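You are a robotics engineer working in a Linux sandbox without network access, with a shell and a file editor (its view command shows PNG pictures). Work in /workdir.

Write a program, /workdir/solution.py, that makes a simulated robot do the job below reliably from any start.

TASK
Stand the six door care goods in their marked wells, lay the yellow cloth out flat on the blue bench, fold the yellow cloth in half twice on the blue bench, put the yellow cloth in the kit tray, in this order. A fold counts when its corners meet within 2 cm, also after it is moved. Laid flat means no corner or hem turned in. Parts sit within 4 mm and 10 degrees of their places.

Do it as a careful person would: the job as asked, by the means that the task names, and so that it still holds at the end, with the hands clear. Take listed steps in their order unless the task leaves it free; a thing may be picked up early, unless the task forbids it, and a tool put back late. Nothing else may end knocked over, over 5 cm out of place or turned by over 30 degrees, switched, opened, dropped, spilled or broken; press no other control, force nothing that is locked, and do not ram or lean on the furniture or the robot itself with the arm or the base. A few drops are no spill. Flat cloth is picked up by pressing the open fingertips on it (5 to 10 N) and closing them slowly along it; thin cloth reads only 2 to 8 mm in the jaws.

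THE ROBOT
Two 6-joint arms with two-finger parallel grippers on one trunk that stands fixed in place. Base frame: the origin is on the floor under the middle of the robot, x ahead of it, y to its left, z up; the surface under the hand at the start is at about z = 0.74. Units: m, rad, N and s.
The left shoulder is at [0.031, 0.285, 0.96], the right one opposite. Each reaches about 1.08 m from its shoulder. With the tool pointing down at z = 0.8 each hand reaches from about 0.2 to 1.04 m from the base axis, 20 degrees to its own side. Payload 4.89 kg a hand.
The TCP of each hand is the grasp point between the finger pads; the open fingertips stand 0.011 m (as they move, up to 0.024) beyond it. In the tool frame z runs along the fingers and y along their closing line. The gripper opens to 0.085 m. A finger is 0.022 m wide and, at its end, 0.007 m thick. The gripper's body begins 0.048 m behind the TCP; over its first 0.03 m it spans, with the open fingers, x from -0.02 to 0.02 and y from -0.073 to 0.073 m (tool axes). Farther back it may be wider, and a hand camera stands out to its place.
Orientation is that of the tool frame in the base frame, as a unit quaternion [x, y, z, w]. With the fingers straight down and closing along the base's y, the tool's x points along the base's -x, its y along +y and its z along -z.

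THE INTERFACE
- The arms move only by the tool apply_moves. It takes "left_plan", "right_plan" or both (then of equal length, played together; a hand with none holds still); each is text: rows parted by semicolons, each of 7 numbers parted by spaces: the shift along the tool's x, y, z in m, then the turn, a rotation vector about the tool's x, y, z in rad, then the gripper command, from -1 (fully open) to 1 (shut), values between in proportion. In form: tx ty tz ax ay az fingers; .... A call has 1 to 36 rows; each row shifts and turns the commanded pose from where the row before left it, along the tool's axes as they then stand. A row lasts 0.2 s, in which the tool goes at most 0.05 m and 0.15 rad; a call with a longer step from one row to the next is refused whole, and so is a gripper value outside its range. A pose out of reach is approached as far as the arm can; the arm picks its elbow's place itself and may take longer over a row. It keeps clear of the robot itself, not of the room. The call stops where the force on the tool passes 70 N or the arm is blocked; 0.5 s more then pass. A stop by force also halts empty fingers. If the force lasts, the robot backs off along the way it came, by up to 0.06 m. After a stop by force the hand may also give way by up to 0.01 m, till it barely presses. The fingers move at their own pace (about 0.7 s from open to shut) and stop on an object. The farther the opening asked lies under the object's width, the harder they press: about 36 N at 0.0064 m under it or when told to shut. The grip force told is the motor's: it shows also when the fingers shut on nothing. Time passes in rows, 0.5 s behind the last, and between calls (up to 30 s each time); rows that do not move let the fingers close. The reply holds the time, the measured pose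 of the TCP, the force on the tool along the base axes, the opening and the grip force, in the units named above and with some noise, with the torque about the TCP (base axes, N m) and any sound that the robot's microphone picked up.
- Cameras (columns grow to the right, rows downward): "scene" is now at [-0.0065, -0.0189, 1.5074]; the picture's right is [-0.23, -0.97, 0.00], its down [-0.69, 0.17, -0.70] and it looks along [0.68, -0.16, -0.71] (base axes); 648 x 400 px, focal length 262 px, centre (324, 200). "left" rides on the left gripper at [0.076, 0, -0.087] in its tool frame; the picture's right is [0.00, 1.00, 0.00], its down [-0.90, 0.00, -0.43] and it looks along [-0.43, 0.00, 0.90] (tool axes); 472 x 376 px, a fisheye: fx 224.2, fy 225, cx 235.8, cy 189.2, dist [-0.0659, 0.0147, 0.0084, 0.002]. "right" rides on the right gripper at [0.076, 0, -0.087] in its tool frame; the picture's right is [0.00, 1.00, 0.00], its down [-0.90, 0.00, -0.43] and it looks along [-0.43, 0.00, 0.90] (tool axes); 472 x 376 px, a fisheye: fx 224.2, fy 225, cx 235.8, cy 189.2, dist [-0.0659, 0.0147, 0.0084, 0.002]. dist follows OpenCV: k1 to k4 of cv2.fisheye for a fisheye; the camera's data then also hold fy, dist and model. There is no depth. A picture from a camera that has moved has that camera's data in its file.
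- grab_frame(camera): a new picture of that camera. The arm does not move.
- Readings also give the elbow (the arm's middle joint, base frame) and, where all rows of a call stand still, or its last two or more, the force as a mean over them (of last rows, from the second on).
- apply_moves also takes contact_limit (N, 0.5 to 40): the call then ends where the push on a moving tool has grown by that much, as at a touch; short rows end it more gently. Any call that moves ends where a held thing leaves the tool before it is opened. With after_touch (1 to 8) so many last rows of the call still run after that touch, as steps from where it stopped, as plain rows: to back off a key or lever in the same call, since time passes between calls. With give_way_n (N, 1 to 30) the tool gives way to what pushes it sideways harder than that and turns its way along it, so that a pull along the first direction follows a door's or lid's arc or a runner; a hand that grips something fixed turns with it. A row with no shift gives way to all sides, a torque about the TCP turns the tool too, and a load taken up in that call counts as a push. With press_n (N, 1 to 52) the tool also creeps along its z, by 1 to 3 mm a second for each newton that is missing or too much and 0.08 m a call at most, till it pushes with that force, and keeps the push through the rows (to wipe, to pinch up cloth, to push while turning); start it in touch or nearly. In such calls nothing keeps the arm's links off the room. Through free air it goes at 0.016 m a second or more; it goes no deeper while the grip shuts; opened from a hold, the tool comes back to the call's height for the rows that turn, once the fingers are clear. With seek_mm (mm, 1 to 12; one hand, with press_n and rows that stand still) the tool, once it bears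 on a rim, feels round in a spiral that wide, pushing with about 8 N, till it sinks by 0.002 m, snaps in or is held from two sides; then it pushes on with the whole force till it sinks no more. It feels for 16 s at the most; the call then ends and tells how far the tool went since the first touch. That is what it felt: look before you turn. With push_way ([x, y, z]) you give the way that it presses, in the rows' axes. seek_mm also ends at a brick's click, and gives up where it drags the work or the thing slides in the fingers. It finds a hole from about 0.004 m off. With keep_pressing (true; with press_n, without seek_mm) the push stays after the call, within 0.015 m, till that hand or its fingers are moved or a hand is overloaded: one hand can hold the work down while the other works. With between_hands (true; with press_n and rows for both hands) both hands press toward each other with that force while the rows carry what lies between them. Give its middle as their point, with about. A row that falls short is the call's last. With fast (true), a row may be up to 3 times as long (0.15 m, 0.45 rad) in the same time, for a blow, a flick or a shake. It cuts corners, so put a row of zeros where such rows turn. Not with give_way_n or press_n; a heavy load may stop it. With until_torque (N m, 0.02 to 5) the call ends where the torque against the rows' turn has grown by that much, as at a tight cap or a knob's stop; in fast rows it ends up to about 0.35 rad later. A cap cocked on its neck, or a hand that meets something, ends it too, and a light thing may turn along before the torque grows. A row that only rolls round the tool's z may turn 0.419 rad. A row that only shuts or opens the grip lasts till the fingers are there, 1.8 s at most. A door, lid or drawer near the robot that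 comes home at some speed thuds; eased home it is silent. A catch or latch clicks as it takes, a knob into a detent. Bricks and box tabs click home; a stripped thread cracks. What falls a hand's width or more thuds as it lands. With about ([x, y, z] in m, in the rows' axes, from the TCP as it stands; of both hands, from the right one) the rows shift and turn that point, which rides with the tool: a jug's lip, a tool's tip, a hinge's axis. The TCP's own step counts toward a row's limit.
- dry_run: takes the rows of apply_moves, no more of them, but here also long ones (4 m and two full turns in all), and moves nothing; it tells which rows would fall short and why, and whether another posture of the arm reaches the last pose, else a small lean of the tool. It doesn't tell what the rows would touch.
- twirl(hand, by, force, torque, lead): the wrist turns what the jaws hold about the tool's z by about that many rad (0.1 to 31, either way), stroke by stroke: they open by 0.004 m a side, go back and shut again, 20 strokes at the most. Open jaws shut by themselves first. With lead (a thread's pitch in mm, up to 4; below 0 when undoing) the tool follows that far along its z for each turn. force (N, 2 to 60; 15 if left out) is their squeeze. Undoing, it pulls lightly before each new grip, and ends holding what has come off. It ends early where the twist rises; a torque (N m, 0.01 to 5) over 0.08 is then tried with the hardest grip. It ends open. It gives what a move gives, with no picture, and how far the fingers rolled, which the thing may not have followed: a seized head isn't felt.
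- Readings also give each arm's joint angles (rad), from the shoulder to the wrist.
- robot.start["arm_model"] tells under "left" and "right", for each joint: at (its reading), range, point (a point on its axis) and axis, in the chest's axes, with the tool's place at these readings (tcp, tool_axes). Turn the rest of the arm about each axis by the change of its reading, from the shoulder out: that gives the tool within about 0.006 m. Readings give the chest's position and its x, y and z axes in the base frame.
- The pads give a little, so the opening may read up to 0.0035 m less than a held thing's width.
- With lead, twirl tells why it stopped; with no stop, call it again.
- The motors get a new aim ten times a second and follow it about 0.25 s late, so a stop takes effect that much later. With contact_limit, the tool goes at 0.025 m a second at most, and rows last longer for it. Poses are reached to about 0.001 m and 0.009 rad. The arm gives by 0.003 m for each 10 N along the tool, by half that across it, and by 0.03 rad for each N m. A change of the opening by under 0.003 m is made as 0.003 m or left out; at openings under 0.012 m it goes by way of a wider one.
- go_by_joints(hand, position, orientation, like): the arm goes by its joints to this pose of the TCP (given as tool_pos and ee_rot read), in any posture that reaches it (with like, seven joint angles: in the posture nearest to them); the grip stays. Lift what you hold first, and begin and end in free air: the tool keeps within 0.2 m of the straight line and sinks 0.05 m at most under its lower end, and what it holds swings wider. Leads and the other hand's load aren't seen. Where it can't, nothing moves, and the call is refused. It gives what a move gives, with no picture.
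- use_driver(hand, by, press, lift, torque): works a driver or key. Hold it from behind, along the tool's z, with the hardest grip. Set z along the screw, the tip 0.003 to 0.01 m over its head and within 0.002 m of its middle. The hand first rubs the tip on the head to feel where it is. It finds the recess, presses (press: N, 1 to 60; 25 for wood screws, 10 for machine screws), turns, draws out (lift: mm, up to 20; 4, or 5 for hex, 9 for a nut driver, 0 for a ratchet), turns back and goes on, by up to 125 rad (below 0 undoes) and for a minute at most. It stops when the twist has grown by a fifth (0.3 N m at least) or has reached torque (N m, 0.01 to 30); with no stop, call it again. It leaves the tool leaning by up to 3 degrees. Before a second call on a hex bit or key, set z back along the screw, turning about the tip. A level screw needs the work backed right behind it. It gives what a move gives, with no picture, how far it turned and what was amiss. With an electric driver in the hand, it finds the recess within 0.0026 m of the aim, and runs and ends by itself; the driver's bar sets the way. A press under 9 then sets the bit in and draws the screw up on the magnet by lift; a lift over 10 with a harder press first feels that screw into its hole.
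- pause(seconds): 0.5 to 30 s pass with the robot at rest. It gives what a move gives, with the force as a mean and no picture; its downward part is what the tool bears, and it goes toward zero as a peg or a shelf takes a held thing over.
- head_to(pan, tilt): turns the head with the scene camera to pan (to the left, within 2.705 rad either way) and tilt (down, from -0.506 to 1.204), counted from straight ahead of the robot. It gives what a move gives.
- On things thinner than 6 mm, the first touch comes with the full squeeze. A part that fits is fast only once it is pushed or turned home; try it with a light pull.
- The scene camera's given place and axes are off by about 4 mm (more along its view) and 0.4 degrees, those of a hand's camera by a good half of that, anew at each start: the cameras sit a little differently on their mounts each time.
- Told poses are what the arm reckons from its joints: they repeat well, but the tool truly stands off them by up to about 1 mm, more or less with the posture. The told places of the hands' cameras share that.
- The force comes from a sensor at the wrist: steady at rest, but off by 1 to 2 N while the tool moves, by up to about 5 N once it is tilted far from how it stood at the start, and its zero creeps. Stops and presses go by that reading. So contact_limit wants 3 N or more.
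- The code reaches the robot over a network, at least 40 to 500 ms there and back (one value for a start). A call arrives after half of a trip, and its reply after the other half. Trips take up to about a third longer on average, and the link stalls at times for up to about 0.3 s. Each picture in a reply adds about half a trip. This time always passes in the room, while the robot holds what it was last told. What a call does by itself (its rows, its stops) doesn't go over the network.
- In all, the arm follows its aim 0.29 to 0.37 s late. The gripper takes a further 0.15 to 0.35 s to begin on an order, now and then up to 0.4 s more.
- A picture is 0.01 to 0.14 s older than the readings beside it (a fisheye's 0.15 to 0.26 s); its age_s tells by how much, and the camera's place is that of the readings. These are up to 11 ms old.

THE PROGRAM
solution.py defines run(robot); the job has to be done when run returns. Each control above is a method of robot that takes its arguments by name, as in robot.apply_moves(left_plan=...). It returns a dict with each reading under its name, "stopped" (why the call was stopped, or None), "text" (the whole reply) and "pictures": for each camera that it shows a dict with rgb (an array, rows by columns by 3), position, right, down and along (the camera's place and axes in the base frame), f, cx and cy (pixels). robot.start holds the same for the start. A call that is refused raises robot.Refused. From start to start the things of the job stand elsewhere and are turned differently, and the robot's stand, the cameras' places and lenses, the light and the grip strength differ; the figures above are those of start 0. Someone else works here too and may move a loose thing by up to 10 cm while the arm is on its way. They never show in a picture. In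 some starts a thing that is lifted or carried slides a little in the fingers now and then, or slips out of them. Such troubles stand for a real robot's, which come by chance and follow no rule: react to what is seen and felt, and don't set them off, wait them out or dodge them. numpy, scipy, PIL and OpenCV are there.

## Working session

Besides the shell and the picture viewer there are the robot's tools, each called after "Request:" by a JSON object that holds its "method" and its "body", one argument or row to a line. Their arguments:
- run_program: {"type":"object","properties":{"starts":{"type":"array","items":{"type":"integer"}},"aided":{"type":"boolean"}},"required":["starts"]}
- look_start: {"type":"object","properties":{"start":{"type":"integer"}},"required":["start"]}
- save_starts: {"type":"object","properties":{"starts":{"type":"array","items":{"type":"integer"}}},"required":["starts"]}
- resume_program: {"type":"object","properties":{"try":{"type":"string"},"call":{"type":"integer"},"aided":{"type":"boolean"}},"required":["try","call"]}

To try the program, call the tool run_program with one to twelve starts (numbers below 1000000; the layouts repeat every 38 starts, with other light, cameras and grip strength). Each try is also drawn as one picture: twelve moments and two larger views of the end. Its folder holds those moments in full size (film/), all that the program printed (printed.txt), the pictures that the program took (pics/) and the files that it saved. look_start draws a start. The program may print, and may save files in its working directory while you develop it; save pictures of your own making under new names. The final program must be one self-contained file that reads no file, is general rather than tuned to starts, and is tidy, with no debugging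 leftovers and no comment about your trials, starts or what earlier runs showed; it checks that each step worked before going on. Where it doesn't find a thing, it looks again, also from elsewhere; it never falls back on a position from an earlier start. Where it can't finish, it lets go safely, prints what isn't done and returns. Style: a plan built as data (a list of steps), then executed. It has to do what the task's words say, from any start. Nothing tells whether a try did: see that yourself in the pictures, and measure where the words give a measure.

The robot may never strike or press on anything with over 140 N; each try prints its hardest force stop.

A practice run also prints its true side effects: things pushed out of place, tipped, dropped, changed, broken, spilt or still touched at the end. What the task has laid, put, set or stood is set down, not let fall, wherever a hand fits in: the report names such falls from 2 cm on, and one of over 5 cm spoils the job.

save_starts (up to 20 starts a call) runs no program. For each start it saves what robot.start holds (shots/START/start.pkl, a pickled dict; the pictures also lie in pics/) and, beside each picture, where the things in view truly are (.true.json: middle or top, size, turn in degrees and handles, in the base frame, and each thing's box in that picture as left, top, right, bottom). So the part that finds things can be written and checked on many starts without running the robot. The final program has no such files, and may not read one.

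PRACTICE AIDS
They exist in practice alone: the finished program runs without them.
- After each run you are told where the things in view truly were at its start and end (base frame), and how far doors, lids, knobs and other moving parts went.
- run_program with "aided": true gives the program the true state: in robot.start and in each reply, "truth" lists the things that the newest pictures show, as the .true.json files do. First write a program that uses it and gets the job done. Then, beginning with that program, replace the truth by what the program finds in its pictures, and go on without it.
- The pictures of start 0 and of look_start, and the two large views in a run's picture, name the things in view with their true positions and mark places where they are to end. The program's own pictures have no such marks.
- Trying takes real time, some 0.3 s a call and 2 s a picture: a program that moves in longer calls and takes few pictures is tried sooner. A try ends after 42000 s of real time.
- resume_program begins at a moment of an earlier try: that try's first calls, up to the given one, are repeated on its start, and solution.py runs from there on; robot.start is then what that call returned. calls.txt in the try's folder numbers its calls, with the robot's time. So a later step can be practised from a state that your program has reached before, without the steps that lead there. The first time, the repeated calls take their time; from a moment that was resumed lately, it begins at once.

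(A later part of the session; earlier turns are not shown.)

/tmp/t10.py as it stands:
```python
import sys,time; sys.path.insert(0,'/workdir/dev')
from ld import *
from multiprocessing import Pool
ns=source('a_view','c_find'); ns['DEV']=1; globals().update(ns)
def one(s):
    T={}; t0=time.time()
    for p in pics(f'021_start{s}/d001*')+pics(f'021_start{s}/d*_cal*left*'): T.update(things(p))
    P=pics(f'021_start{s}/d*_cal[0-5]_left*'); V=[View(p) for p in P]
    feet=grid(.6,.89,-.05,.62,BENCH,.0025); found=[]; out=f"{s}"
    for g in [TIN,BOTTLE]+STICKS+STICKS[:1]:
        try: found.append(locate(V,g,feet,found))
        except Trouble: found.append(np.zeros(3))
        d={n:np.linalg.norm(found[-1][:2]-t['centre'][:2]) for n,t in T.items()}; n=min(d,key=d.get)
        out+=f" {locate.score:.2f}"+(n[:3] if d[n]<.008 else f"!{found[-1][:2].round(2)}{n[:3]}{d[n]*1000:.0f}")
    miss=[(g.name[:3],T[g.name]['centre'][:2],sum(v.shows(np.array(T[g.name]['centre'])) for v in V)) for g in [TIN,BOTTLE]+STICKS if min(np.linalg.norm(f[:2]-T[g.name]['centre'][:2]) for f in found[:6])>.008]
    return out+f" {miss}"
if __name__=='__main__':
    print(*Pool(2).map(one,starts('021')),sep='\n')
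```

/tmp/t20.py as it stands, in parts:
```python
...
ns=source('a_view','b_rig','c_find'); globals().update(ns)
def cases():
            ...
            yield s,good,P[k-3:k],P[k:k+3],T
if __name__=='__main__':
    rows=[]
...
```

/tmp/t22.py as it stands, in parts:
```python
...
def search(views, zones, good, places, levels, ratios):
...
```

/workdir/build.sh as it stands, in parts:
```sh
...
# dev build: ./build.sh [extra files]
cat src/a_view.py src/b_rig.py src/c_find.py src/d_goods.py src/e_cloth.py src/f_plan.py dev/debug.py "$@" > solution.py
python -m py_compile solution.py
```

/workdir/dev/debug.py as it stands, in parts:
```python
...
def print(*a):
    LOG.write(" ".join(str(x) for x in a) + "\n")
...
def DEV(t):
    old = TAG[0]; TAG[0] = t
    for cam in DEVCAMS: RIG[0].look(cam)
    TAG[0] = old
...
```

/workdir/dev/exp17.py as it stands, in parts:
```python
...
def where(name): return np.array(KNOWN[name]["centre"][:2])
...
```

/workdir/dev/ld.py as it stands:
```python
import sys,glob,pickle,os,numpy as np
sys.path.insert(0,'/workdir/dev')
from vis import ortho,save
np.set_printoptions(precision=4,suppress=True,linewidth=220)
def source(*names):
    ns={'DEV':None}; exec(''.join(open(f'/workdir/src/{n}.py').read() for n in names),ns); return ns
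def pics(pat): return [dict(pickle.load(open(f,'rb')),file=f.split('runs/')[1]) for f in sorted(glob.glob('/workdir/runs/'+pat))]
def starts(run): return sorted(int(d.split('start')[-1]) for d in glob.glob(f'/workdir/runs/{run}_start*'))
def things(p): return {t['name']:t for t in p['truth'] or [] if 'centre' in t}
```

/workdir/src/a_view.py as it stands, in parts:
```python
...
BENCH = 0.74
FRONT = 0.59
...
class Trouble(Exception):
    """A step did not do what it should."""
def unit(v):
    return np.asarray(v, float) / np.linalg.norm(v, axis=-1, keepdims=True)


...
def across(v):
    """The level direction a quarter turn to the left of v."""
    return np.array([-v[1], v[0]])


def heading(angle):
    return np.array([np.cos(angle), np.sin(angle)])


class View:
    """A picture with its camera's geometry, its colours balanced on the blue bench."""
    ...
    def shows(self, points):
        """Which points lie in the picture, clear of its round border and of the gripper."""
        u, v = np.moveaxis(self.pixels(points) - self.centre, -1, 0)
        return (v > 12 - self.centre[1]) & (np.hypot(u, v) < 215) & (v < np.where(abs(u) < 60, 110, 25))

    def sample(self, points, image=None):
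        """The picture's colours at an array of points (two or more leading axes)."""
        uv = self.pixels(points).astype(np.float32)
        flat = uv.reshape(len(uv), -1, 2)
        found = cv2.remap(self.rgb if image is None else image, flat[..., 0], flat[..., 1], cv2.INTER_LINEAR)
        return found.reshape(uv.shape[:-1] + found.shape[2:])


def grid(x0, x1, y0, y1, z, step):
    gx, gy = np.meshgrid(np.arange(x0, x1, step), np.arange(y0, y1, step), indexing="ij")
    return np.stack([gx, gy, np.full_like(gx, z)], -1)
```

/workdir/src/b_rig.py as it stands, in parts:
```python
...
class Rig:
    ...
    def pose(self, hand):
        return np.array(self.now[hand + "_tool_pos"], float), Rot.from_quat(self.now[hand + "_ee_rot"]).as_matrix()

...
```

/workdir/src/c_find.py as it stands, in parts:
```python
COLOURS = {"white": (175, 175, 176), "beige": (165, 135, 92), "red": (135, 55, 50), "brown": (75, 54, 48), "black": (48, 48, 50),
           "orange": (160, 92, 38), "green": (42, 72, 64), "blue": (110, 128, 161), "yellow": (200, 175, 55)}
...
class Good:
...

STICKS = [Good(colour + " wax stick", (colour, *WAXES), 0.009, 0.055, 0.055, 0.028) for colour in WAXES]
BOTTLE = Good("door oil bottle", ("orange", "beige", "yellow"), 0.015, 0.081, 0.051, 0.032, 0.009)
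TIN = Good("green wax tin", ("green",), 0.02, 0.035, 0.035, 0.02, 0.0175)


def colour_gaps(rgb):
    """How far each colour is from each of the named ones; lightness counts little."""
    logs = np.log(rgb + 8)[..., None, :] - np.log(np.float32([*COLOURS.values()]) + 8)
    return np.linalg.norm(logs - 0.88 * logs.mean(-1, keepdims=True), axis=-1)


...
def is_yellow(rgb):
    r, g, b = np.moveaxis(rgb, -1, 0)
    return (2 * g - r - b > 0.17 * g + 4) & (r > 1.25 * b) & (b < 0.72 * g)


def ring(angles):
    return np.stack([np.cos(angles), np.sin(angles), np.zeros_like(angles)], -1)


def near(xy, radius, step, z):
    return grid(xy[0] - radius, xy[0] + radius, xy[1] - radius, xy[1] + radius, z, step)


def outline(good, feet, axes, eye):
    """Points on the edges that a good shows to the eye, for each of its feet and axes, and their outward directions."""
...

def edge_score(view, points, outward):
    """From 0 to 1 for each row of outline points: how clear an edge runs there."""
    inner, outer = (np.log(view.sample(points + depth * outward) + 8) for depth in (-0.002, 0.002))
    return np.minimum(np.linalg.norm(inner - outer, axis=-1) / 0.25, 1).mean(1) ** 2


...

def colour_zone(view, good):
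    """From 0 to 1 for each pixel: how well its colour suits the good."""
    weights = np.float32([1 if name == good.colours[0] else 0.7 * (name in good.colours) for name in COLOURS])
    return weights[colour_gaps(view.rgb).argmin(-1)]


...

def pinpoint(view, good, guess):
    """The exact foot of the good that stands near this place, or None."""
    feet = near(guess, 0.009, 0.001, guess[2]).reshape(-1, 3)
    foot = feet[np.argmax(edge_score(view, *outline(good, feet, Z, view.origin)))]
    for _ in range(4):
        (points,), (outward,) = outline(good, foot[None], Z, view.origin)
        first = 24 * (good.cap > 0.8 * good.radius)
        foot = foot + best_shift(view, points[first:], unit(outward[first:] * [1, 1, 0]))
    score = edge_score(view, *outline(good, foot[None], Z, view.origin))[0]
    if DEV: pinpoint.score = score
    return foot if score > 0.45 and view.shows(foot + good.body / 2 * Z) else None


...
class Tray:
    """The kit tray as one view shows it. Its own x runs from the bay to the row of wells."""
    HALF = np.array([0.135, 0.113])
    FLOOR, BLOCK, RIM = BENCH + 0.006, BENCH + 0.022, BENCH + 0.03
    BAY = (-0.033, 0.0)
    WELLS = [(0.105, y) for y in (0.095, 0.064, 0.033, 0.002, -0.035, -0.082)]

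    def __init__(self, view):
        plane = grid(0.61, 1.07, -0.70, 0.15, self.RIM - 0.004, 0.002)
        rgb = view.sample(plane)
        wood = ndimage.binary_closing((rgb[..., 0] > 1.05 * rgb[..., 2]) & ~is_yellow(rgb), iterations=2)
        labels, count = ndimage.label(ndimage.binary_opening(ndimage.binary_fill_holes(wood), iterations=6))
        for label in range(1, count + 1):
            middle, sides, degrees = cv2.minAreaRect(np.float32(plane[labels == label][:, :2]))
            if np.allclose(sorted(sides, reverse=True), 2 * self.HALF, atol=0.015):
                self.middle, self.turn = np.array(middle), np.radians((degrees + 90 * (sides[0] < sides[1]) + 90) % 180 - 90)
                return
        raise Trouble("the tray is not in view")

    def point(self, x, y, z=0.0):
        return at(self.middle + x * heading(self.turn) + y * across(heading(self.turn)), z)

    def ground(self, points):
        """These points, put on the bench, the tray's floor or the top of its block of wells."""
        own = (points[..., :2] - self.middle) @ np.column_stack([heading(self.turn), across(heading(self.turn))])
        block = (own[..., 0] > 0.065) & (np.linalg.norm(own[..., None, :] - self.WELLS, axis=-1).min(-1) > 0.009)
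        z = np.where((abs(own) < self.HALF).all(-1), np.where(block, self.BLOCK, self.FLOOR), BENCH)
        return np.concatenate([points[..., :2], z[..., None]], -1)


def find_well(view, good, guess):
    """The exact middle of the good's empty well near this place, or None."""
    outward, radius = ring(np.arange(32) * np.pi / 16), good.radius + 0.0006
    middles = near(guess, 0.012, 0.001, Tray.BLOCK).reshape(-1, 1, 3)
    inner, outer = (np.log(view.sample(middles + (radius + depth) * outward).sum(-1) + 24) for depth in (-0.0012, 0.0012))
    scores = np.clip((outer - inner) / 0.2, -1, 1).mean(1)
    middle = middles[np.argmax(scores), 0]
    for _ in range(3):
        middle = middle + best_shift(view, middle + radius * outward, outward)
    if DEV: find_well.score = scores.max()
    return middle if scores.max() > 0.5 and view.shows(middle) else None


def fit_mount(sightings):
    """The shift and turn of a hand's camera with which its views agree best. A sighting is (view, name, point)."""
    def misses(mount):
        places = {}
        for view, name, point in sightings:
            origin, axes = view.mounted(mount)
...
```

View /workdir/pics/m.png

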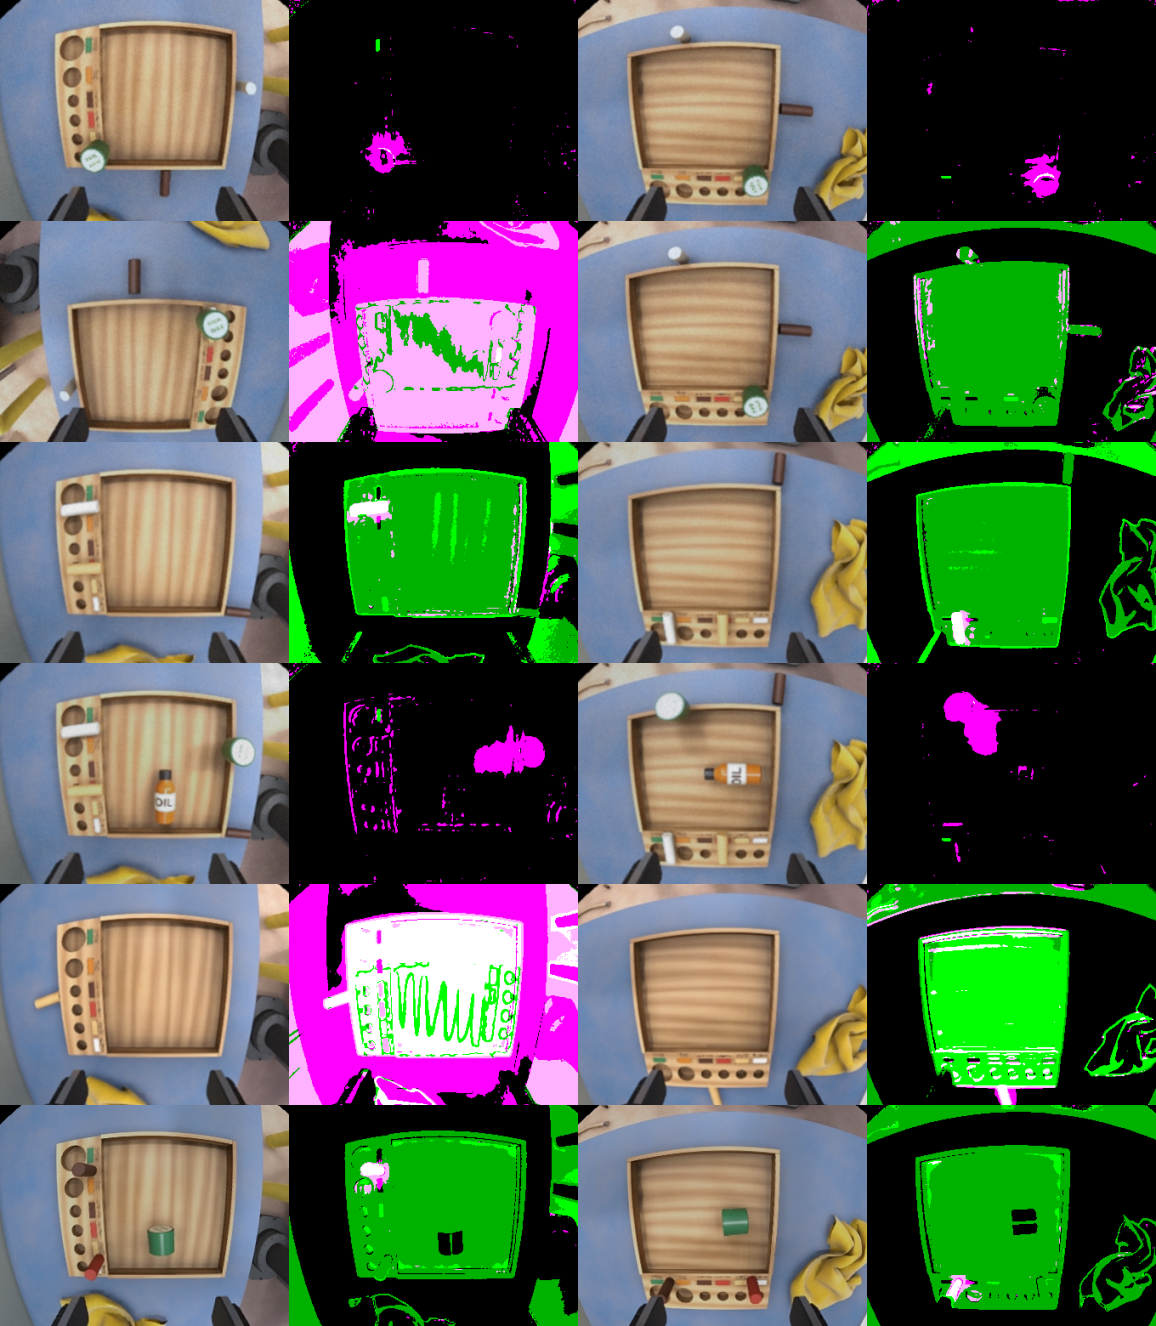

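```bash
cd /workdir && python - <<'EOF'
import re,glob,numpy as np
np.set_printoptions(precision=2,suppress=True)
for key in ('WELLS','GOODS'):
    A=[]
    for f in glob.glob('runs/02[23]_start*/log.txt'):
        for l in open(f):
            if l.startswith(key): A.append(np.array(re.search(r'\[([^\]]*)\]',l)[1].split(),float)); break
    A=np.array(A); print(key,len(A),A.mean(0),A.std(0),'along tool z',(A[:,:3]@[0,.43,.9]).mean())
EOF
grep -h "INSERT" runs/022_start*/log.txt | awk '{print $0}' | grep -vE "\-0\.00[0-9]+\] \[" | head -20 | cut -c1-120; cat /tmp/t13.py | head -40
```

```text
WELLS 24 [ 0.1  -0.69  1.25  2.51 -2.96  0.42] [1.1  1.23 2.17 3.11 2.62 1.9 ] along tool z 0.8274682083333333
GOODS 24 [0.54 0.45 0.42 1.5  0.87 0.51] [1.4  1.19 2.6  2.97 3.63 2.95] along tool z 0.5703204999999999
INSERT [0. 0. 0.] [ 0.0001 -0.0006  0.0001] [0.08, -0.1, 0.01]
INSERT [0. 0. 0.] [ 0.0003 -0.0003  0.0002] [0.11, -0.07, 0.0]
INSERT [0. 0. 0.] [ 0.0002 -0.0003  0.    ] [0.23, -0.02, 0.03]
INSERT [0. 0. 0.] [ 0.0004 -0.0005  0.0168] [-0.11, 0.05, -0.02]
INSERT [1. 0. 0.] [0.0012 0.0007 0.0179] [-0.15, -0.08, -0.01]
INSERT [0. 0. 0.] [-0.0006 -0.      0.0166] [-0.05, -0.13, 0.0]
INSERT [1. 0. 0.] [0.0018 0.0003 0.018 ] [-0.04, -0.08, -0.02]
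INSERT [-1. -0. -0.] [-0.0018  0.0002  0.    ] [0.03, -0.04, 0.0]
INSERT [0. 0. 0.] [ 0.0002 -0.0004  0.0002] [-0.06, 0.11, 0.01]
INSERT [0. 0. 0.] [-0.      0.      0.0163] [-0.03, 0.08, 0.01]
INSERT [1. 0. 0.] [0.0006 0.     0.0161] [-0.03, 0.12, 0.01]
INSERT [0. 0. 0.] [ 0.0004 -0.0003 -0.    ] [0.07, 0.03, 0.0]
INSERT [0. 0. 0.] [ 0.0001 -0.0005  0.    ] [0.07, 0.06, 0.01]
INSERT [0. 0. 0.] [-0.0004 -0.0001  0.    ] [-0.03, 0.06, 0.03]
INSERT [0. 0. 0.] [ 0.0003 -0.0002  0.0017] [-0.04, 0.0, 0.02]
INSERT [0. 0. 0.] [-0.0001  0.      0.0171] [0.06, 0.05, -0.02]
INSERT [1. 0. 0.] [0.0019 0.     0.0181] [-0.04, 0.06, 0.0]
INSERT [-1. -0. -0.] [-0.0014  0.0001  0.0001] [0.02, 0.0, 0.01]
INSERT [0. 0. 0.] [ 0.0004  0.0001 -0.    ] [0.07, 0.02, 0.03]
INSERT [0. 0. 0.] [ 0.0002 -0.0004  0.0001] [0.05, 0.1, 0.01]
import sys,re; sys.path.insert(0,'/workdir/dev')
from ld import *
ns=source('a_view','c_find'); ns['DEV']=1; globals().update(ns)
G=STICKS+[BOTTLE,TIN]
for s in starts('021'):
    P=pics(f'021_start{s}/d*_cal*right*'); true=np.array(things(P[0])['kit tray']['centre'][:2]); S=[]
    for k,p in enumerate(P[:6]):
        v=View(p)
        for g,w in zip(G,Tray.WELLS):
            c=find_well(v,g,true+w)
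            if c is not None: S.append((v,c,at(true+w,.762),k))
    def res(x,mode):
        o=[]
        for v,c,t,k in S:
            origin,axes=v.mounted(x[:6]); ray=v.axes@(c-v.origin)@axes
            if 't' in mode: ray=Rot.from_rotvec([x[8],x[9],0]).apply(ray)
            if 's' in mode: origin=origin+[x[6],x[7],0]
            o.append((origin+ray*(t[2]-origin[2])/ray[2]-t)[:2])
        return np.r_[np.ravel(o)/.0003,x/.02]
    out=f"{s}"
    for mode in ('','s','t','st'):
        r=optimize.least_squares(res,np.zeros(10),args=(mode,),x_scale=.001,loss='soft_l1'); out+=f" | {mode} rms{np.sqrt(np.mean(r.fun[:-10]**2))*.3:.2f} {(r.x[6:]*1000).round(1)}"
    print(out,(r.x[:6]*1000).round(1))
print(P[0]['now']['chest position'],P[0]['now']['chest axes'],P[3]['now']['chest position'],P[3]['now']['chest axes'])
```

```bash
cd /workdir && python - <<'EOF'
s=open('src/c_find.py').read()
a=s.index('    def ground(self'); b=s.index('def find_well')
s=s[:a]+'''    def ground(self, points):
        """The height of the bench or the tray under these points."""
        own = (points[..., :2] - self.middle) @ np.column_stack([heading(self.turn), across(heading(self.turn))])
        inset = (self.HALF - abs(own)).min(-1)
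        in_well = np.any([np.linalg.norm(own - well, axis=-1) < good.radius for good, well in zip(GOODS, self.WELLS)], 0)
        return np.select([inset < 0, in_well, own[..., 0] > 0.062, inset < 0.007], [BENCH, self.FLOOR, self.BLOCK, self.RIM], self.FLOOR)


def rest(good, tray, places, axes):
    """The feet of a good that rests over these places with these axes."""
    level = unit(np.cross(Z, axes) + 1e-9)
    round_it = ring(np.arange(8) * np.pi / 4) @ np.stack([level, np.cross(axes, level), axes], 1)
    length = np.linspace(0.002, good.body - 0.002, 8)[:, None, None] * axes[:, None, None]
    feet = places - good.body / 2 * axes
    skin = (feet[:, None, None] + length + (good.radius - 0.002) * round_it[:, None]).reshape(len(axes), -1, 3)
    return feet + Z * ((tray.ground(skin) - skin[..., 2]).max(1, keepdims=True) + 0.002)


def changed(before, after):
    """The part of the later picture that differs from the earlier one, taken from the same place."""
    old, new = (np.log(cv2.GaussianBlur(view.rgb, (0, 0), 0.8) + 8) for view in (before, after))
    gap = np.maximum(new - cv2.dilate(old, None), 0) + np.maximum(cv2.erode(old, None) - new, 0)
    return cv2.dilate(np.float32(np.linalg.norm(gap, axis=-1) > 0.1), np.ones((7, 7)))


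'''+s[b:]
s=s.replace('BENCH + 0.006, BENCH + 0.022, BENCH + 0.03','BENCH + 0.006, BENCH + 0.023, BENCH + 0.03')
s=s.replace('''TIN = Good("green wax tin", ("green",), 0.02, 0.035, 0.035, 0.02, 0.0175)
''','''TIN = Good("green wax tin", ("green",), 0.02, 0.035, 0.035, 0.02, 0.0175)
GOODS = [*STICKS, BOTTLE, TIN]
''')
s=s.replace('0.055, 0.055, 0.028)','0.055, 0.055, 0.033)').replace('0.081, 0.051, 0.032, 0.009','0.081, 0.051, 0.038, 0.009')
s=s.replace('''def edge_score(view, points, outward):
    """From 0 to 1 for each row of outline points: how clear an edge runs there."""
    inner, outer = (np.log(view.sample(points + depth * outward) + 8) for depth in (-0.002, 0.002))''','''def edge_score(view, points, outward, reach=0.002):
    """From 0 to 1 for each row of outline points: how clear an edge runs there."""
    inner, outer = (np.log(view.sample(points + depth * outward) + 8) for depth in (-reach, reach))''')
open('src/c_find.py','w').write(s)
EOF
cat > /tmp/t22.py <<'EOF'
import sys,copy,time; sys.path.insert(0,'/tmp')
from t20 import *
from multiprocessing import Pool
MODE=sys.argv[1] if len(sys.argv)>1 else 'a'
def search(views, zones, good, tray, places, ratios):
    rng = np.random.default_rng(0)
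    tilts = np.radians([0, 0, 35, 55, 72, 90, 90, 90, 108, 125])
    seen = sum(view.shows(places) * view.sample(places, cv2.dilate(zone, np.ones((9, 9)))) for view, zone in zip(views, zones))
    places = places[seen > 1.1]
    if not len(places): return 0,np.zeros(3),Z,0
    def draw(n): return np.column_stack([rng.choice(places, n)[:, :2], rng.uniform(0, 2 * np.pi, n), rng.choice(tilts, n)])
    poses = draw(15000)
    for spread in (1, 0.7, 0.5, 0.35, 0.25, 0.15, 0):
        turn, tilt = poses[:,2:].T
        axes = ring(turn) * np.sin(tilt)[:, None] + Z * np.cos(tilt)[:, None]
        feet = rest(good,tray,poses[:,:3]*[1,1,0],axes); middles = feet + good.body / 2 * axes
        S=[]; reach=0.002 if 'w' in MODE else 0.0012+0.0013*spread
        for view, zone, ratio in zip(views, zones, ratios):
            points,outward=outline(good,feet,axes,view.origin)
            l=edge_score(view,points,outward,reach)
            if 'r' in MODE: l=np.sqrt(l*edge_score(ratio,points,outward,reach))
            if 'R' in MODE: l=edge_score(ratio,points,outward,reach)
            l=l*view.sample(points-0.003*outward,zone).mean(1)
            if 'o' in MODE: l=l*(1-0.4*view.sample(points+0.003*outward,view.own).mean(1))
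            S.append(l*view.shows(middles))
        S=np.sort(S,0); scores = (S[-1]+S[-2]+0.5*S[-3])/2.5 * (1-0.08*(abs(np.sin(2*tilt))>.01))
        order = np.argsort(-scores)
        best = poses[order[:150]]
        poses = np.repeat(best, 20, 0) + rng.normal(size=(3000, 4)) * spread * [0.003, 0.003, 0.2, 0]
        poses[:, 2:] = np.where(rng.random((3000, 2)) < 0.15, draw(3000)[:, 2:], poses[:, 2:]); poses[::20] = best
    k = order[0]
    return scores[k], feet[k], axes[k], len(places)
CASES=list(cases())
def one(c):
    s,good,old,new,T=CASES[c]; t0=time.time()
    t=T.get(good.name); tray=Tray.__new__(Tray); tray.middle=np.array(T['kit tray']['centre'][:2])+[.001,-.001]; tray.turn=0
    A,B=([View(p,p['mount']) for p in sorted(P,key=lambda p:p['position'][1])] for P in (old,new))
    zones=[]
    for a,b in zip(A,B):
        name=colour_gaps(b.rgb).argmin(-1); b.own=np.float32(name==list(COLOURS).index(good.colours[0]))
        zones.append(np.maximum(b.own,np.float32(0.75*(name!=7)))*changed(a,b))
    R=[]
    for a,b in zip(A,B): r=copy.copy(b); r.rgb=100*(b.rgb+8)/(a.rgb+8); R.append(r)
    y=tray.middle[1]
    sc,f,ax,n=search(B,zones,good,tray,grid(.59,1.0,y-.17,y+.24,.77,.003),R)
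    e=(f+ax*good.height/2-t['centre'])*1000 if t else np.zeros(3); tl=np.degrees(np.arccos(ax[2]))
    there=t and t['centre'][1]<y+.24 and t['centre'][2]>.7
    dt=min(abs(tl-t['tilt']),abs(180-tl-t['tilt'])) if t else 0
    bad=np.linalg.norm(e)>5 or dt>10
    return (there,bad,sc,f"{s} {good.name[:5]} sc {sc:.2f} e {e.round(0)} tilt {tl:.0f}/{t and t['tilt']} n{n} {time.time()-t0:.0f}s")
if __name__=='__main__':
    out=Pool(2).map(one,range(len(CASES)),1)
    print(MODE,'good',sum(o[0] and not o[1] for o in out),'of',sum(bool(o[0]) for o in out),'lowest',np.sort([o[2] for o in out if o[0] and not o[1]])[:12].round(2),'absent',np.round([o[2] for o in out if not o[0]],2))
    for o in out:
        if o[0] and o[1]: print('  BAD',o[3])
EOF
export OMP_NUM_THREADS=1; for m in a r R; do python /tmp/t22.py $m; done
```

```text
a good 45 of 64 lowest [0.55 0.55 0.56 0.62 0.65 0.67 0.7  0.7  0.72 0.74 0.74 0.74] absent [0.4  0.15 0.31 0.17 0.27 0.2  0.13 0.18]
  BAD 1 green sc 0.59 e [-3.  0.  7.] tilt 0/0 n1739 4s
  BAD 2 beige sc 0.47 e [-1. -1.  2.] tilt 108/90 n889 3s
  BAD 2 white sc 0.62 e [-27.  10.  17.] tilt 35/90 n1738 3s
  BAD 2 door  sc 0.51 e [-0. 14.  0.] tilt 90/90 n2237 3s
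  BAD 2 green sc 0.41 e [ -4.  -7. -19.] tilt 0/0 n3843 4s
  BAD 3 beige sc 0.73 e [-3.  1.  8.] tilt 108/90 n1289 3s
  BAD 3 door  sc 0.56 e [ 21. -22.  26.] tilt 35/90 n537 4s
  BAD 3 green sc 0.56 e [ 0.  9. 19.] tilt 35/89 n1608 4s
  BAD 3 red w sc 0.87 e [-3.  1.  4.] tilt 0/0 n927 2s
  BAD 4 door  sc 0.46 e [-7. -0.  7.] tilt 0/0 n1710 3s
  BAD 6 red w sc 0.75 e [ 2. -5.  5.] tilt 0/0 n1565 2s
  BAD 7 white sc 0.72 e [2. 2. 5.] tilt 0/0 n1089 2s
  BAD 7 brown sc 0.52 e [-8.  8. 13.] tilt 35/0 n1336 2s
  BAD 10 red w sc 0.55 e [-1.  3.  5.] tilt 0/0 n1180 2s
  BAD 18 door  sc 0.52 e [-5. -1.  7.] tilt 0/0 n1584 2s
  BAD 18 red w sc 0.87 e [ 3. -2.  5.] tilt 0/0 n573 2s
  BAD 28 beige sc 0.69 e [-5. 24. 17.] tilt 35/90 n2177 2s
  BAD 28 door  sc 0.58 e [ 2. -1.  6.] tilt 0/0 n3257 2s
  BAD 28 brown sc 0.51 e [ 3. -1.  5.] tilt 0/0 n1178 2s
r good 47 of 64 lowest [0.55 0.56 0.56 0.61 0.62 0.63 0.65 0.65 0.66 0.69 0.69 0.7 ] absent [0.29 0.13 0.28 0.18 0.23 0.18 0.11 0.07]
  BAD 1 green sc 0.56 e [-3.  1.  7.] tilt 0/0 n1739 3s
  BAD 2 beige sc 0.47 e [ 2. -1. 13.] tilt 35/90 n889 3s
  BAD 2 white sc 0.60 e [-27.  10.  17.] tilt 35/90 n1738 3s
  BAD 2 green sc 0.41 e [ -4.  -7. -19.] tilt 0/0 n3843 4s
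  BAD 3 beige sc 0.75 e [-3.  1.  8.] tilt 108/90 n1289 3s
  BAD 3 door  sc 0.53 e [ 21. -22.  26.] tilt 35/90 n537 4s
  BAD 3 red w sc 0.83 e [-4.  1.  4.] tilt 0/0 n927 3s
  BAD 4 door  sc 0.46 e [-7. -0.  7.] tilt 0/0 n1710 4s
  BAD 6 red w sc 0.75 e [ 2. -5.  5.] tilt 0/0 n1565 4s
  BAD 7 white sc 0.69 e [2. 2. 5.] tilt 0/0 n1089 3s
  BAD 7 brown sc 0.55 e [-10.   1.  10.] tilt 35/0 n1336 4s
  BAD 10 red w sc 0.49 e [-2.  2.  5.] tilt 0/0 n1180 3s
  BAD 18 door  sc 0.50 e [-5. -0.  7.] tilt 0/0 n1584 5s
  BAD 18 red w sc 0.86 e [ 3. -2.  5.] tilt 0/0 n573 4s
  BAD 28 beige sc 0.61 e [-21.   1.  17.] tilt 35/90 n2177 4s
  BAD 28 door  sc 0.58 e [ 3. -1.  6.] tilt 0/0 n3257 4s
  BAD 28 brown sc 0.53 e [-10.  -1.  13.] tilt 35/0 n1178 3s
R good 46 of 64 lowest [0.52 0.55 0.55 0.62 0.62 0.63 0.63 0.64 0.65 0.65 0.68 0.69] absent [0.3  0.12 0.28 0.16 0.21 0.17 0.1  0.16]
  BAD 1 green sc 0.54 e [-3.  1.  7.] tilt 0/0 n1739 5s
  BAD 2 beige sc 0.63 e [ 2.  0. 11.] tilt 35/90 n889 4s
  BAD 2 white sc 0.62 e [-27.  10.  17.] tilt 35/90 n1738 4s
  BAD 2 green sc 0.41 e [ -4.  -7. -19.] tilt 0/0 n3843 5s
  BAD 3 beige sc 0.78 e [-3.  1.  8.] tilt 72/90 n1289 3s
  BAD 3 red w sc 0.79 e [-4.  1.  4.] tilt 0/0 n927 4s
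  BAD 4 door  sc 0.46 e [-6. -0.  7.] tilt 0/0 n1710 5s
  BAD 6 red w sc 0.75 e [ 2. -5.  5.] tilt 0/0 n1565 4s
  BAD 7 red w sc 0.90 e [-2.  1.  5.] tilt 0/0 n1230 4s
  BAD 7 white sc 0.65 e [2. 2. 5.] tilt 0/0 n1089 4s
  BAD 7 brown sc 0.54 e [-1.  3. 17.] tilt 35/0 n1336 3s
  BAD 9 beige sc 0.67 e [ 4.  2. 11.] tilt 35/90 n2374 4s
  BAD 10 red w sc 0.58 e [-12.   2.  10.] tilt 35/0 n1180 3s
  BAD 18 door  sc 0.52 e [ 8. -3. -2.] tilt 35/0 n1584 5s
  BAD 18 red w sc 0.85 e [ 2. -3.  5.] tilt 0/0 n573 4s
  BAD 28 beige sc 0.66 e [-20.  10.  17.] tilt 35/90 n2177 4s
  BAD 28 door  sc 0.59 e [ 3. -1.  6.] tilt 0/0 n3257 5s
  BAD 28 brown sc 0.49 e [ 2. -5. 17.] tilt 35/0 n1178 4s
```

```bash
cd /workdir && sed -i 's/level = unit(np.cross(Z, axes) + 1e-9)/level = unit(np.cross(Z, axes) + 1e-9 * X)/' src/c_find.py && export OMP_NUM_THREADS=1; for m in a r rw; do python /tmp/t22.py $m; done
```

```text
a good 56 of 64 lowest [0.49 0.55 0.55 0.56 0.57 0.63 0.63 0.65 0.67 0.71 0.71 0.73] absent [0.39 0.15 0.32 0.17 0.27 0.2  0.13 0.09]
  BAD 2 beige sc 0.47 e [-1. -1.  2.] tilt 72/90 n889 2s
  BAD 2 white sc 0.61 e [-27.  10.  17.] tilt 35/90 n1738 2s
  BAD 3 beige sc 0.73 e [-3. -0.  8.] tilt 108/90 n1289 2s
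  BAD 3 door  sc 0.56 e [ 20. -22.  26.] tilt 35/90 n537 3s
  BAD 9 beige sc 0.56 e [ 2. -2.  0.] tilt 108/90 n2374 3s
  BAD 10 red w sc 0.60 e [-11.   2.  10.] tilt 35/0 n1180 2s
  BAD 28 beige sc 0.70 e [-5. 24. 17.] tilt 35/90 n2177 2s
  BAD 28 brown sc 0.59 e [-12.  -2.  13.] tilt 35/0 n1178 3s
r good 56 of 64 lowest [0.55 0.55 0.56 0.56 0.61 0.62 0.64 0.65 0.65 0.69 0.69 0.7 ] absent [0.3  0.13 0.28 0.18 0.21 0.18 0.12 0.08]
  BAD 2 beige sc 0.48 e [ 5. -0.  5.] tilt 35/90 n889 3s
  BAD 2 white sc 0.60 e [-27.  10.  17.] tilt 35/90 n1738 3s
  BAD 3 beige sc 0.75 e [-3.  1.  8.] tilt 72/90 n1289 3s
  BAD 3 door  sc 0.53 e [ 22. -22.  26.] tilt 35/90 n537 4s
  BAD 7 brown sc 0.55 e [-10.   0.  10.] tilt 35/0 n1336 3s
  BAD 10 red w sc 0.58 e [-12.   2.  10.] tilt 35/0 n1180 3s
  BAD 28 beige sc 0.56 e [-19.   9.  17.] tilt 35/90 n2177 3s
  BAD 28 brown sc 0.52 e [-10.  -1.  13.] tilt 35/0 n1178 3s
rw good 57 of 64 lowest [0.58 0.59 0.6  0.6  0.6  0.67 0.7  0.72 0.72 0.73 0.74 0.76] absent [0.38 0.16 0.34 0.2  0.26 0.2  0.14 0.18]
  BAD 2 white sc 0.68 e [-27.  10.  17.] tilt 35/90 n1738 3s
  BAD 3 beige sc 0.83 e [-3.  1.  8.] tilt 108/90 n1289 3s
  BAD 8 green sc 0.82 e [-1. -0. -3.] tilt 0/89 n3479 4s
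  BAD 9 green sc 0.76 e [-0.  1. -3.] tilt 0/89 n2010 4s
  BAD 10 red w sc 0.65 e [-11.   2.  10.] tilt 35/0 n1180 3s
  BAD 28 beige sc 0.72 e [-21.   1.  17.] tilt 35/90 n2177 4s
  BAD 28 brown sc 0.56 e [ 6. -1. 17.] tilt 35/0 n1178 4s
```

```bash
cd /workdir && sed -i 's/(1-0.08\*(abs(np.sin(2\*tilt))>.01))/(1-0.25*(abs(np.sin(2*tilt))>.01))/' /tmp/t22.py && sed -i "s/if o\[0\] and o\[1\]: print/if o[0] and (o[1] or o[2]<.55): print/" /tmp/t22.py && export OMP_NUM_THREADS=1; for m in a r; do python /tmp/t22.py $m; done
```

```text
a good 62 of 64 lowest [0.46 0.54 0.54 0.55 0.55 0.55 0.56 0.56 0.59 0.59 0.62 0.65] absent [0.39 0.13 0.26 0.15 0.24 0.15 0.12 0.15]
  BAD 2 beige sc 0.46 e [-0.  0. -1.] tilt 90/90 n889 3s
  BAD 2 white sc 0.51 e [-22.   0.  17.] tilt 0/90 n1738 3s
  BAD 3 door  sc 0.54 e [-1. -2.  0.] tilt 90/90 n537 4s
  BAD 7 brown sc 0.55 e [1. 1. 0.] tilt 0/0 n1336 2s
  BAD 9 beige sc 0.55 e [-1.  1. -1.] tilt 90/90 n2374 2s
  BAD 28 beige sc 0.56 e [-2. 19. -1.] tilt 90/90 n2177 2s
  BAD 28 brown sc 0.54 e [ 2. -2.  0.] tilt 0/0 n1178 2s
r good 61 of 64 lowest [0.42 0.48 0.49 0.53 0.54 0.55 0.55 0.56 0.56 0.61 0.63 0.65] absent [0.3  0.1  0.21 0.15 0.17 0.14 0.09 0.07]
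  BAD 2 beige sc 0.42 e [-1. -0. -1.] tilt 90/90 n889 3s
  BAD 2 white sc 0.46 e [-22.   0.  17.] tilt 0/90 n1738 3s
  BAD 3 door  sc 0.53 e [-0. -2.  0.] tilt 90/90 n537 4s
  BAD 7 brown sc 0.49 e [-1.  0.  0.] tilt 0/0 n1336 3s
  BAD 9 door  sc 0.55 e [ 1. -1.  0.] tilt 90/90 n1664 4s
  BAD 9 green sc 0.58 e [-0.  0. -3.] tilt 0/89 n2010 4s
  BAD 10 red w sc 0.54 e [0. 2. 0.] tilt 0/0 n1180 3s
  BAD 28 beige sc 0.50 e [-21.   1.  17.] tilt 35/90 n2177 3s
  BAD 28 brown sc 0.48 e [ 2. -2.  0.] tilt 0/0 n1178 3s
```

```bash
cd /workdir && python - <<'EOF'
s=open('src/c_find.py').read()
a=s.index('def colour_zone'); b=s.index('def pinpoint')
s=s[:a]+'''def colour_zone(view, good, others=0.0):
    """From 0 to 1 for each pixel: how well its colour suits the good. Colours that are not its, save blue, count as others."""
    weights = [1 if name == good.colours[0] else 0.7 if name in good.colours else others * (name != "blue") for name in COLOURS]
    return np.float32(weights)[colour_gaps(view.rgb).argmin(-1)]


def is_clear(points, others):
    return np.all([np.linalg.norm((points - other)[..., :2], axis=-1) > 0.028 for other in others] + [points[..., 0] > FRONT], 0)


def locate(views, good, feet, others):
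    """The one of this grid of feet, clear of the other goods, at which two views agree best that the good stands."""
    scores, middles = np.zeros((len(views), *feet.shape[:2])), feet + good.body / 2 * Z
    for view, score in zip(views, scores):
        zone = colour_zone(view, good)
        wider = cv2.dilate(zone, np.ones((31, 31) if good.cap else (3, 3)))
        likely = is_clear(feet, others) & view.shows(middles) & (view.sample(middles, wider) > 0)
        if likely.any():
            points, outward = outline(good, feet[likely], Z, view.origin)
            share = view.sample((points - 0.003 * outward)[:, :24], zone).mean(1) / (0.3 if good.cap else 0.8)
            on_cloth = is_yellow(view.sample((points + 0.006 * outward)[:, :24])).mean(1)
            score[likely] = edge_score(view, points, outward) * np.minimum(share, 1) * (1 - on_cloth)
    agreed = np.sort(ndimage.maximum_filter(scores, (1, 3, 3)), 0)[-2] + 0.1 * scores.mean(0)
    if DEV: locate.score = agreed.max()
    if agreed.max() < 0.45:
        raise Trouble(f"the {good.name} is not in view")
    return feet.reshape(-1, 3)[np.argmax(agreed)]


'''+s[b:]
a=s.index('def find_well')
s=s[:a]+'''def find_pose(views, masks, good, tray, places):
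    """The foot and axis of a good that stands, leans or lies over one of these places, by ever narrower random draws."""
    zones, rng = [colour_zone(view, good, 0.7) * mask for view, mask in zip(views, masks)], np.random.default_rng()
    places = places[sum(view.shows(places) * view.sample(places[:, None], cv2.dilate(zone, np.ones((9, 9))))[:, 0]
                        for view, zone in zip(views, zones)) > 1.1]
    if not len(places):
        raise Trouble(f"the {good.name} is not in view")

    def draw(count):
        tilts = rng.choice([0, 0, 35, 55, 72, 90, 90, 90, 108, 125], count)
        return np.column_stack([rng.choice(places, count)[:, :2], rng.uniform(0, 2 * np.pi, count), tilts])

    poses = draw(25000)
    for spread in (1, 0.7, 0.5, 0.35, 0.25, 0.15, 0):
        tilts = np.radians(poses[:, 3:])
        axes = ring(poses[:, 2]) * np.sin(tilts) + Z * np.cos(tilts)
        feet, scores = rest(good, tray, poses[:, :3] * [1, 1, 0], axes), []
        for view, zone in zip(views, zones):
            points, outward = outline(good, feet, axes, view.origin)
            share = view.sample(points - 0.003 * outward, zone).mean(1) * view.shows(feet + good.body / 2 * axes)
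            scores.append(share * edge_score(view, points, outward, 0.0012 + 0.0013 * spread))
        scores = [0.2, 0.4, 0.4] @ np.sort(scores, 0) * np.where(poses[:, 3] % 90, 0.75, 1)
        best, poses = np.argmax(scores), np.repeat(poses[np.argsort(-scores)[:150]], 20, 0)
        varied = np.arange(len(poses)) % 20 > 0
        poses[varied] += rng.normal(size=(varied.sum(), 4)) * spread * [0.003, 0.003, 0.2, 0]
        poses[:, 2:] = np.where(varied[:, None] & (rng.random((len(poses), 2)) < 0.15), draw(len(poses))[:, 2:], poses[:, 2:])
    if DEV: find_pose.score = scores[best]
    if scores[best] < 0.38:
        raise Trouble(f"the {good.name} is not in view")
    return feet[best], axes[best]


'''+s[a:]
open('src/c_find.py','w').write(s)
EOF
cat > /tmp/t24.py <<'EOF'
import sys,time; sys.path.insert(0,'/tmp')
import t20
from t20 import *
t20.ns['DEV']=1
from multiprocessing import Pool
import re
C=[]
if sys.argv[1]=='tray':
    for s,good,old,new,T in cases(): C.append((s,good,old,new,T,None))
else:
  for s in starts('022'):
    K={}; L=[l for l in open(f'/workdir/runs/022_start{s}/log.txt')]; P=pics(f'022_start{s}/d*.pkl'); last=None; k=0; seen=set()
    while k<len(P):
        p=P[k]; K.update(things(p)); t=p['file'].split('_')[2]
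        if t=='good' and k+2<len(P) and all('_good_' in q['file'] for q in P[k:k+3]):
            for q in P[k:k+3]: K.update(things(q))
            good=[g for g in GOODS if g.name.startswith(last)][0]
            key=(good.name,tuple(K[good.name]['centre']))
            if key not in seen: C.append((s,good,None,P[k:k+3],dict(K),np.array(p['now'][p['file'].split('_')[-1][:-4]+'_tool_pos'])))
            seen.add(key); k+=3
        else:
            if t in [g.name.split()[0] for g in GOODS]: last=t
            k+=1
def one(c):
    s,good,old,new,T,p=C[c]; t0=time.time()
    t=T.get(good.name); tray=Tray.__new__(Tray); tray.middle=np.array(T['kit tray']['centre'][:2])+[.001,-.001]; tray.turn=0
    V=lambda P:[View(p,p['mount']) for p in sorted(P,key=lambda p:p['position'][1])]
    B=V(new); y=tray.middle[1]
    if old: masks=[changed(a,b) for a,b in zip(V(old),B)]; places=grid(.59,1.0,y-.17,y+.24,.77,.003).reshape(-1,3)
    else:
        masks=[~is_yellow(b.rgb) for b in B]; places=near(p,0.18,0.003,0.765).reshape(-1,3)
        places=places[is_clear(places,[np.array(x['centre']) for n,x in T.items() if n!=good.name and n in [g.name for g in GOODS]])&(tray.ground(places)==BENCH)]
    try: f,ax=find_pose(B,masks,good,tray,places)
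    except Trouble: f,ax=np.zeros(3),Z
    sc=getattr(find_pose,'score',0); find_pose.score=0
    e=(f+ax*good.height/2-t['centre'])*1000 if t else np.zeros(3); tl=np.degrees(np.arccos(ax[2]))
    there=t and (not old or t['centre'][1]<y+.24) and t['centre'][2]>.7
    dt=min(abs(tl-t['tilt']),abs(180-tl-t['tilt'])) if t else 0
    bad=np.linalg.norm(e)>5 or dt>10
    return (there,bad,sc,f"{s} {good.name[:5]} sc {sc:.2f} e {e.round(0)} tilt {tl:.0f}/{t and t['tilt']} {t and t['centre']} {time.time()-t0:.0f}s")
if __name__=='__main__':
    out=Pool(2).map(one,range(len(C)),1)
    print('good',sum(o[0] and not o[1] for o in out),'of',sum(bool(o[0]) for o in out),'lowest',np.sort([o[2] for o in out if o[0] and not o[1]])[:12].round(2),'absent',np.round([o[2] for o in out if not o[0]],2))
    for o in out:
        if o[0] and (o[1] or sys.argv[1]!='tray'): print('  BAD' if o[1] else '  ok',o[3])
EOF
export OMP_NUM_THREADS=1; python /tmp/t24.py bench; python /tmp/t24.py tray; python /tmp/t10.py
```

```text
good 8 of 12 lowest [0.59 0.59 0.67 0.69 0.91 0.92 0.94 0.97] absent []
  ok 0 green sc 0.59 e [-2.  1.  0.] tilt 0/0 [0.674, -0.232, 0.787] 4s
  BAD 0 green sc 0.20 e [-795.  347. -746.] tilt 0/0 [0.795, -0.347, 0.763] 5s
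  BAD 5 red w sc 0.31 e [-703.  264. -728.] tilt 0/90 [0.703, -0.264, 0.755] 3s
  BAD 17 white sc 0.36 e [-901.  256. -746.] tilt 0/90 [0.901, -0.256, 0.773] 4s
  ok 22 red w sc 0.97 e [-0. -2.  0.] tilt 0/0 [0.639, -0.101, 0.767] 4s
  ok 22 green sc 0.69 e [-0. -0.  0.] tilt 0/0 [0.632, 0.002, 0.757] 5s
  ok 23 door  sc 0.67 e [-2.  1.  0.] tilt 0/0 [0.67, 0.205, 0.78] 4s
  ok 30 green sc 0.59 e [1. 2. 0.] tilt 0/0 [0.649, 0.05, 0.757] 5s
  ok 33 red w sc 0.94 e [-0. -0.  0.] tilt 0/0 [0.821, 0.118, 0.767] 3s
  BAD 33 beige sc 0.35 e [-706.  276. -746.] tilt 0/0 [0.706, -0.276, 0.773] 3s
  ok 33 white sc 0.92 e [-1. -0.  0.] tilt 0/0 [0.657, 0.153, 0.767] 3s
  ok 33 brown sc 0.91 e [-1. -0.  0.] tilt 0/0 [0.686, 0.198, 0.767] 3s
good 60 of 64 lowest [0.46 0.52 0.52 0.52 0.53 0.53 0.53 0.54 0.55 0.58 0.63 0.64] absent [0.36 0.13 0.25 0.14 0.22 0.14 0.11 0.15]
  BAD 2 white sc 0.50 e [-22.   0.  17.] tilt 0/90 [0.886, -0.39, 0.773] 3s
  BAD 8 green sc 0.67 e [-2.  0. -3.] tilt 0/89 [0.771, -0.28, 0.766] 5s
  BAD 9 green sc 0.57 e [-1.  1. -3.] tilt 0/89 [0.765, -0.256, 0.766] 5s
  BAD 28 beige sc 0.55 e [-2. 19. -1.] tilt 90/90 [0.885, -0.338, 0.773] 3s
0 1.05gre 1.07doo 1.09bei 0.96red 0.74bro 0.72whi 0.40![0. 0.]gre684 []
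5 1.08gre 1.07doo 1.09bei 0.96red 0.95whi 0.86bro 0.33![0. 0.]red728 []
15 1.05gre 0.96doo 1.06bei 0.91whi 0.74bro 0.22![0. 0.]doo773 0.27![0. 0.]doo773 [('red', [0.837, 0.458], np.int64(1))]
17 1.07gre 1.01doo 1.02bei 0.96red 0.85whi 1.06bro 0.38![0. 0.]gre702 []
18 1.06gre 1.04doo 1.07whi 1.06bei 1.05red 0.69bro 0.33![0. 0.]doo745 []
19 1.02gre 1.04doo 1.08bei 0.94red 0.78bro 0.74whi 0.43![0. 0.]bei749 []
20 1.03gre 0.96doo 1.10whi 1.10bei 1.10red 1.06bro 0.38![0. 0.]bei712 []
22 1.06gre 1.03doo 1.02whi 1.08bei 1.05red 0.70bro 0.31![0. 0.]whi653 []
24 1.03gre 1.07doo 1.07whi 1.08bei 1.06red 1.08bro 0.37![0. 0.]gre650 []
28 1.09gre 1.09doo 1.09whi 1.09bei 1.10red 0.28![0. 0.]bei726 0.33![0. 0.]bei726 [('bro', [0.838, 0.471], np.int64(2))]
30 0.98gre 1.09doo 1.10bei 0.95whi 1.04red 1.08bro 0.39![0. 0.]whi709 []
33 1.07gre 1.06doo 1.07whi 1.07bei 1.03red 0.94bro 0.40![0. 0.]doo737 []
```

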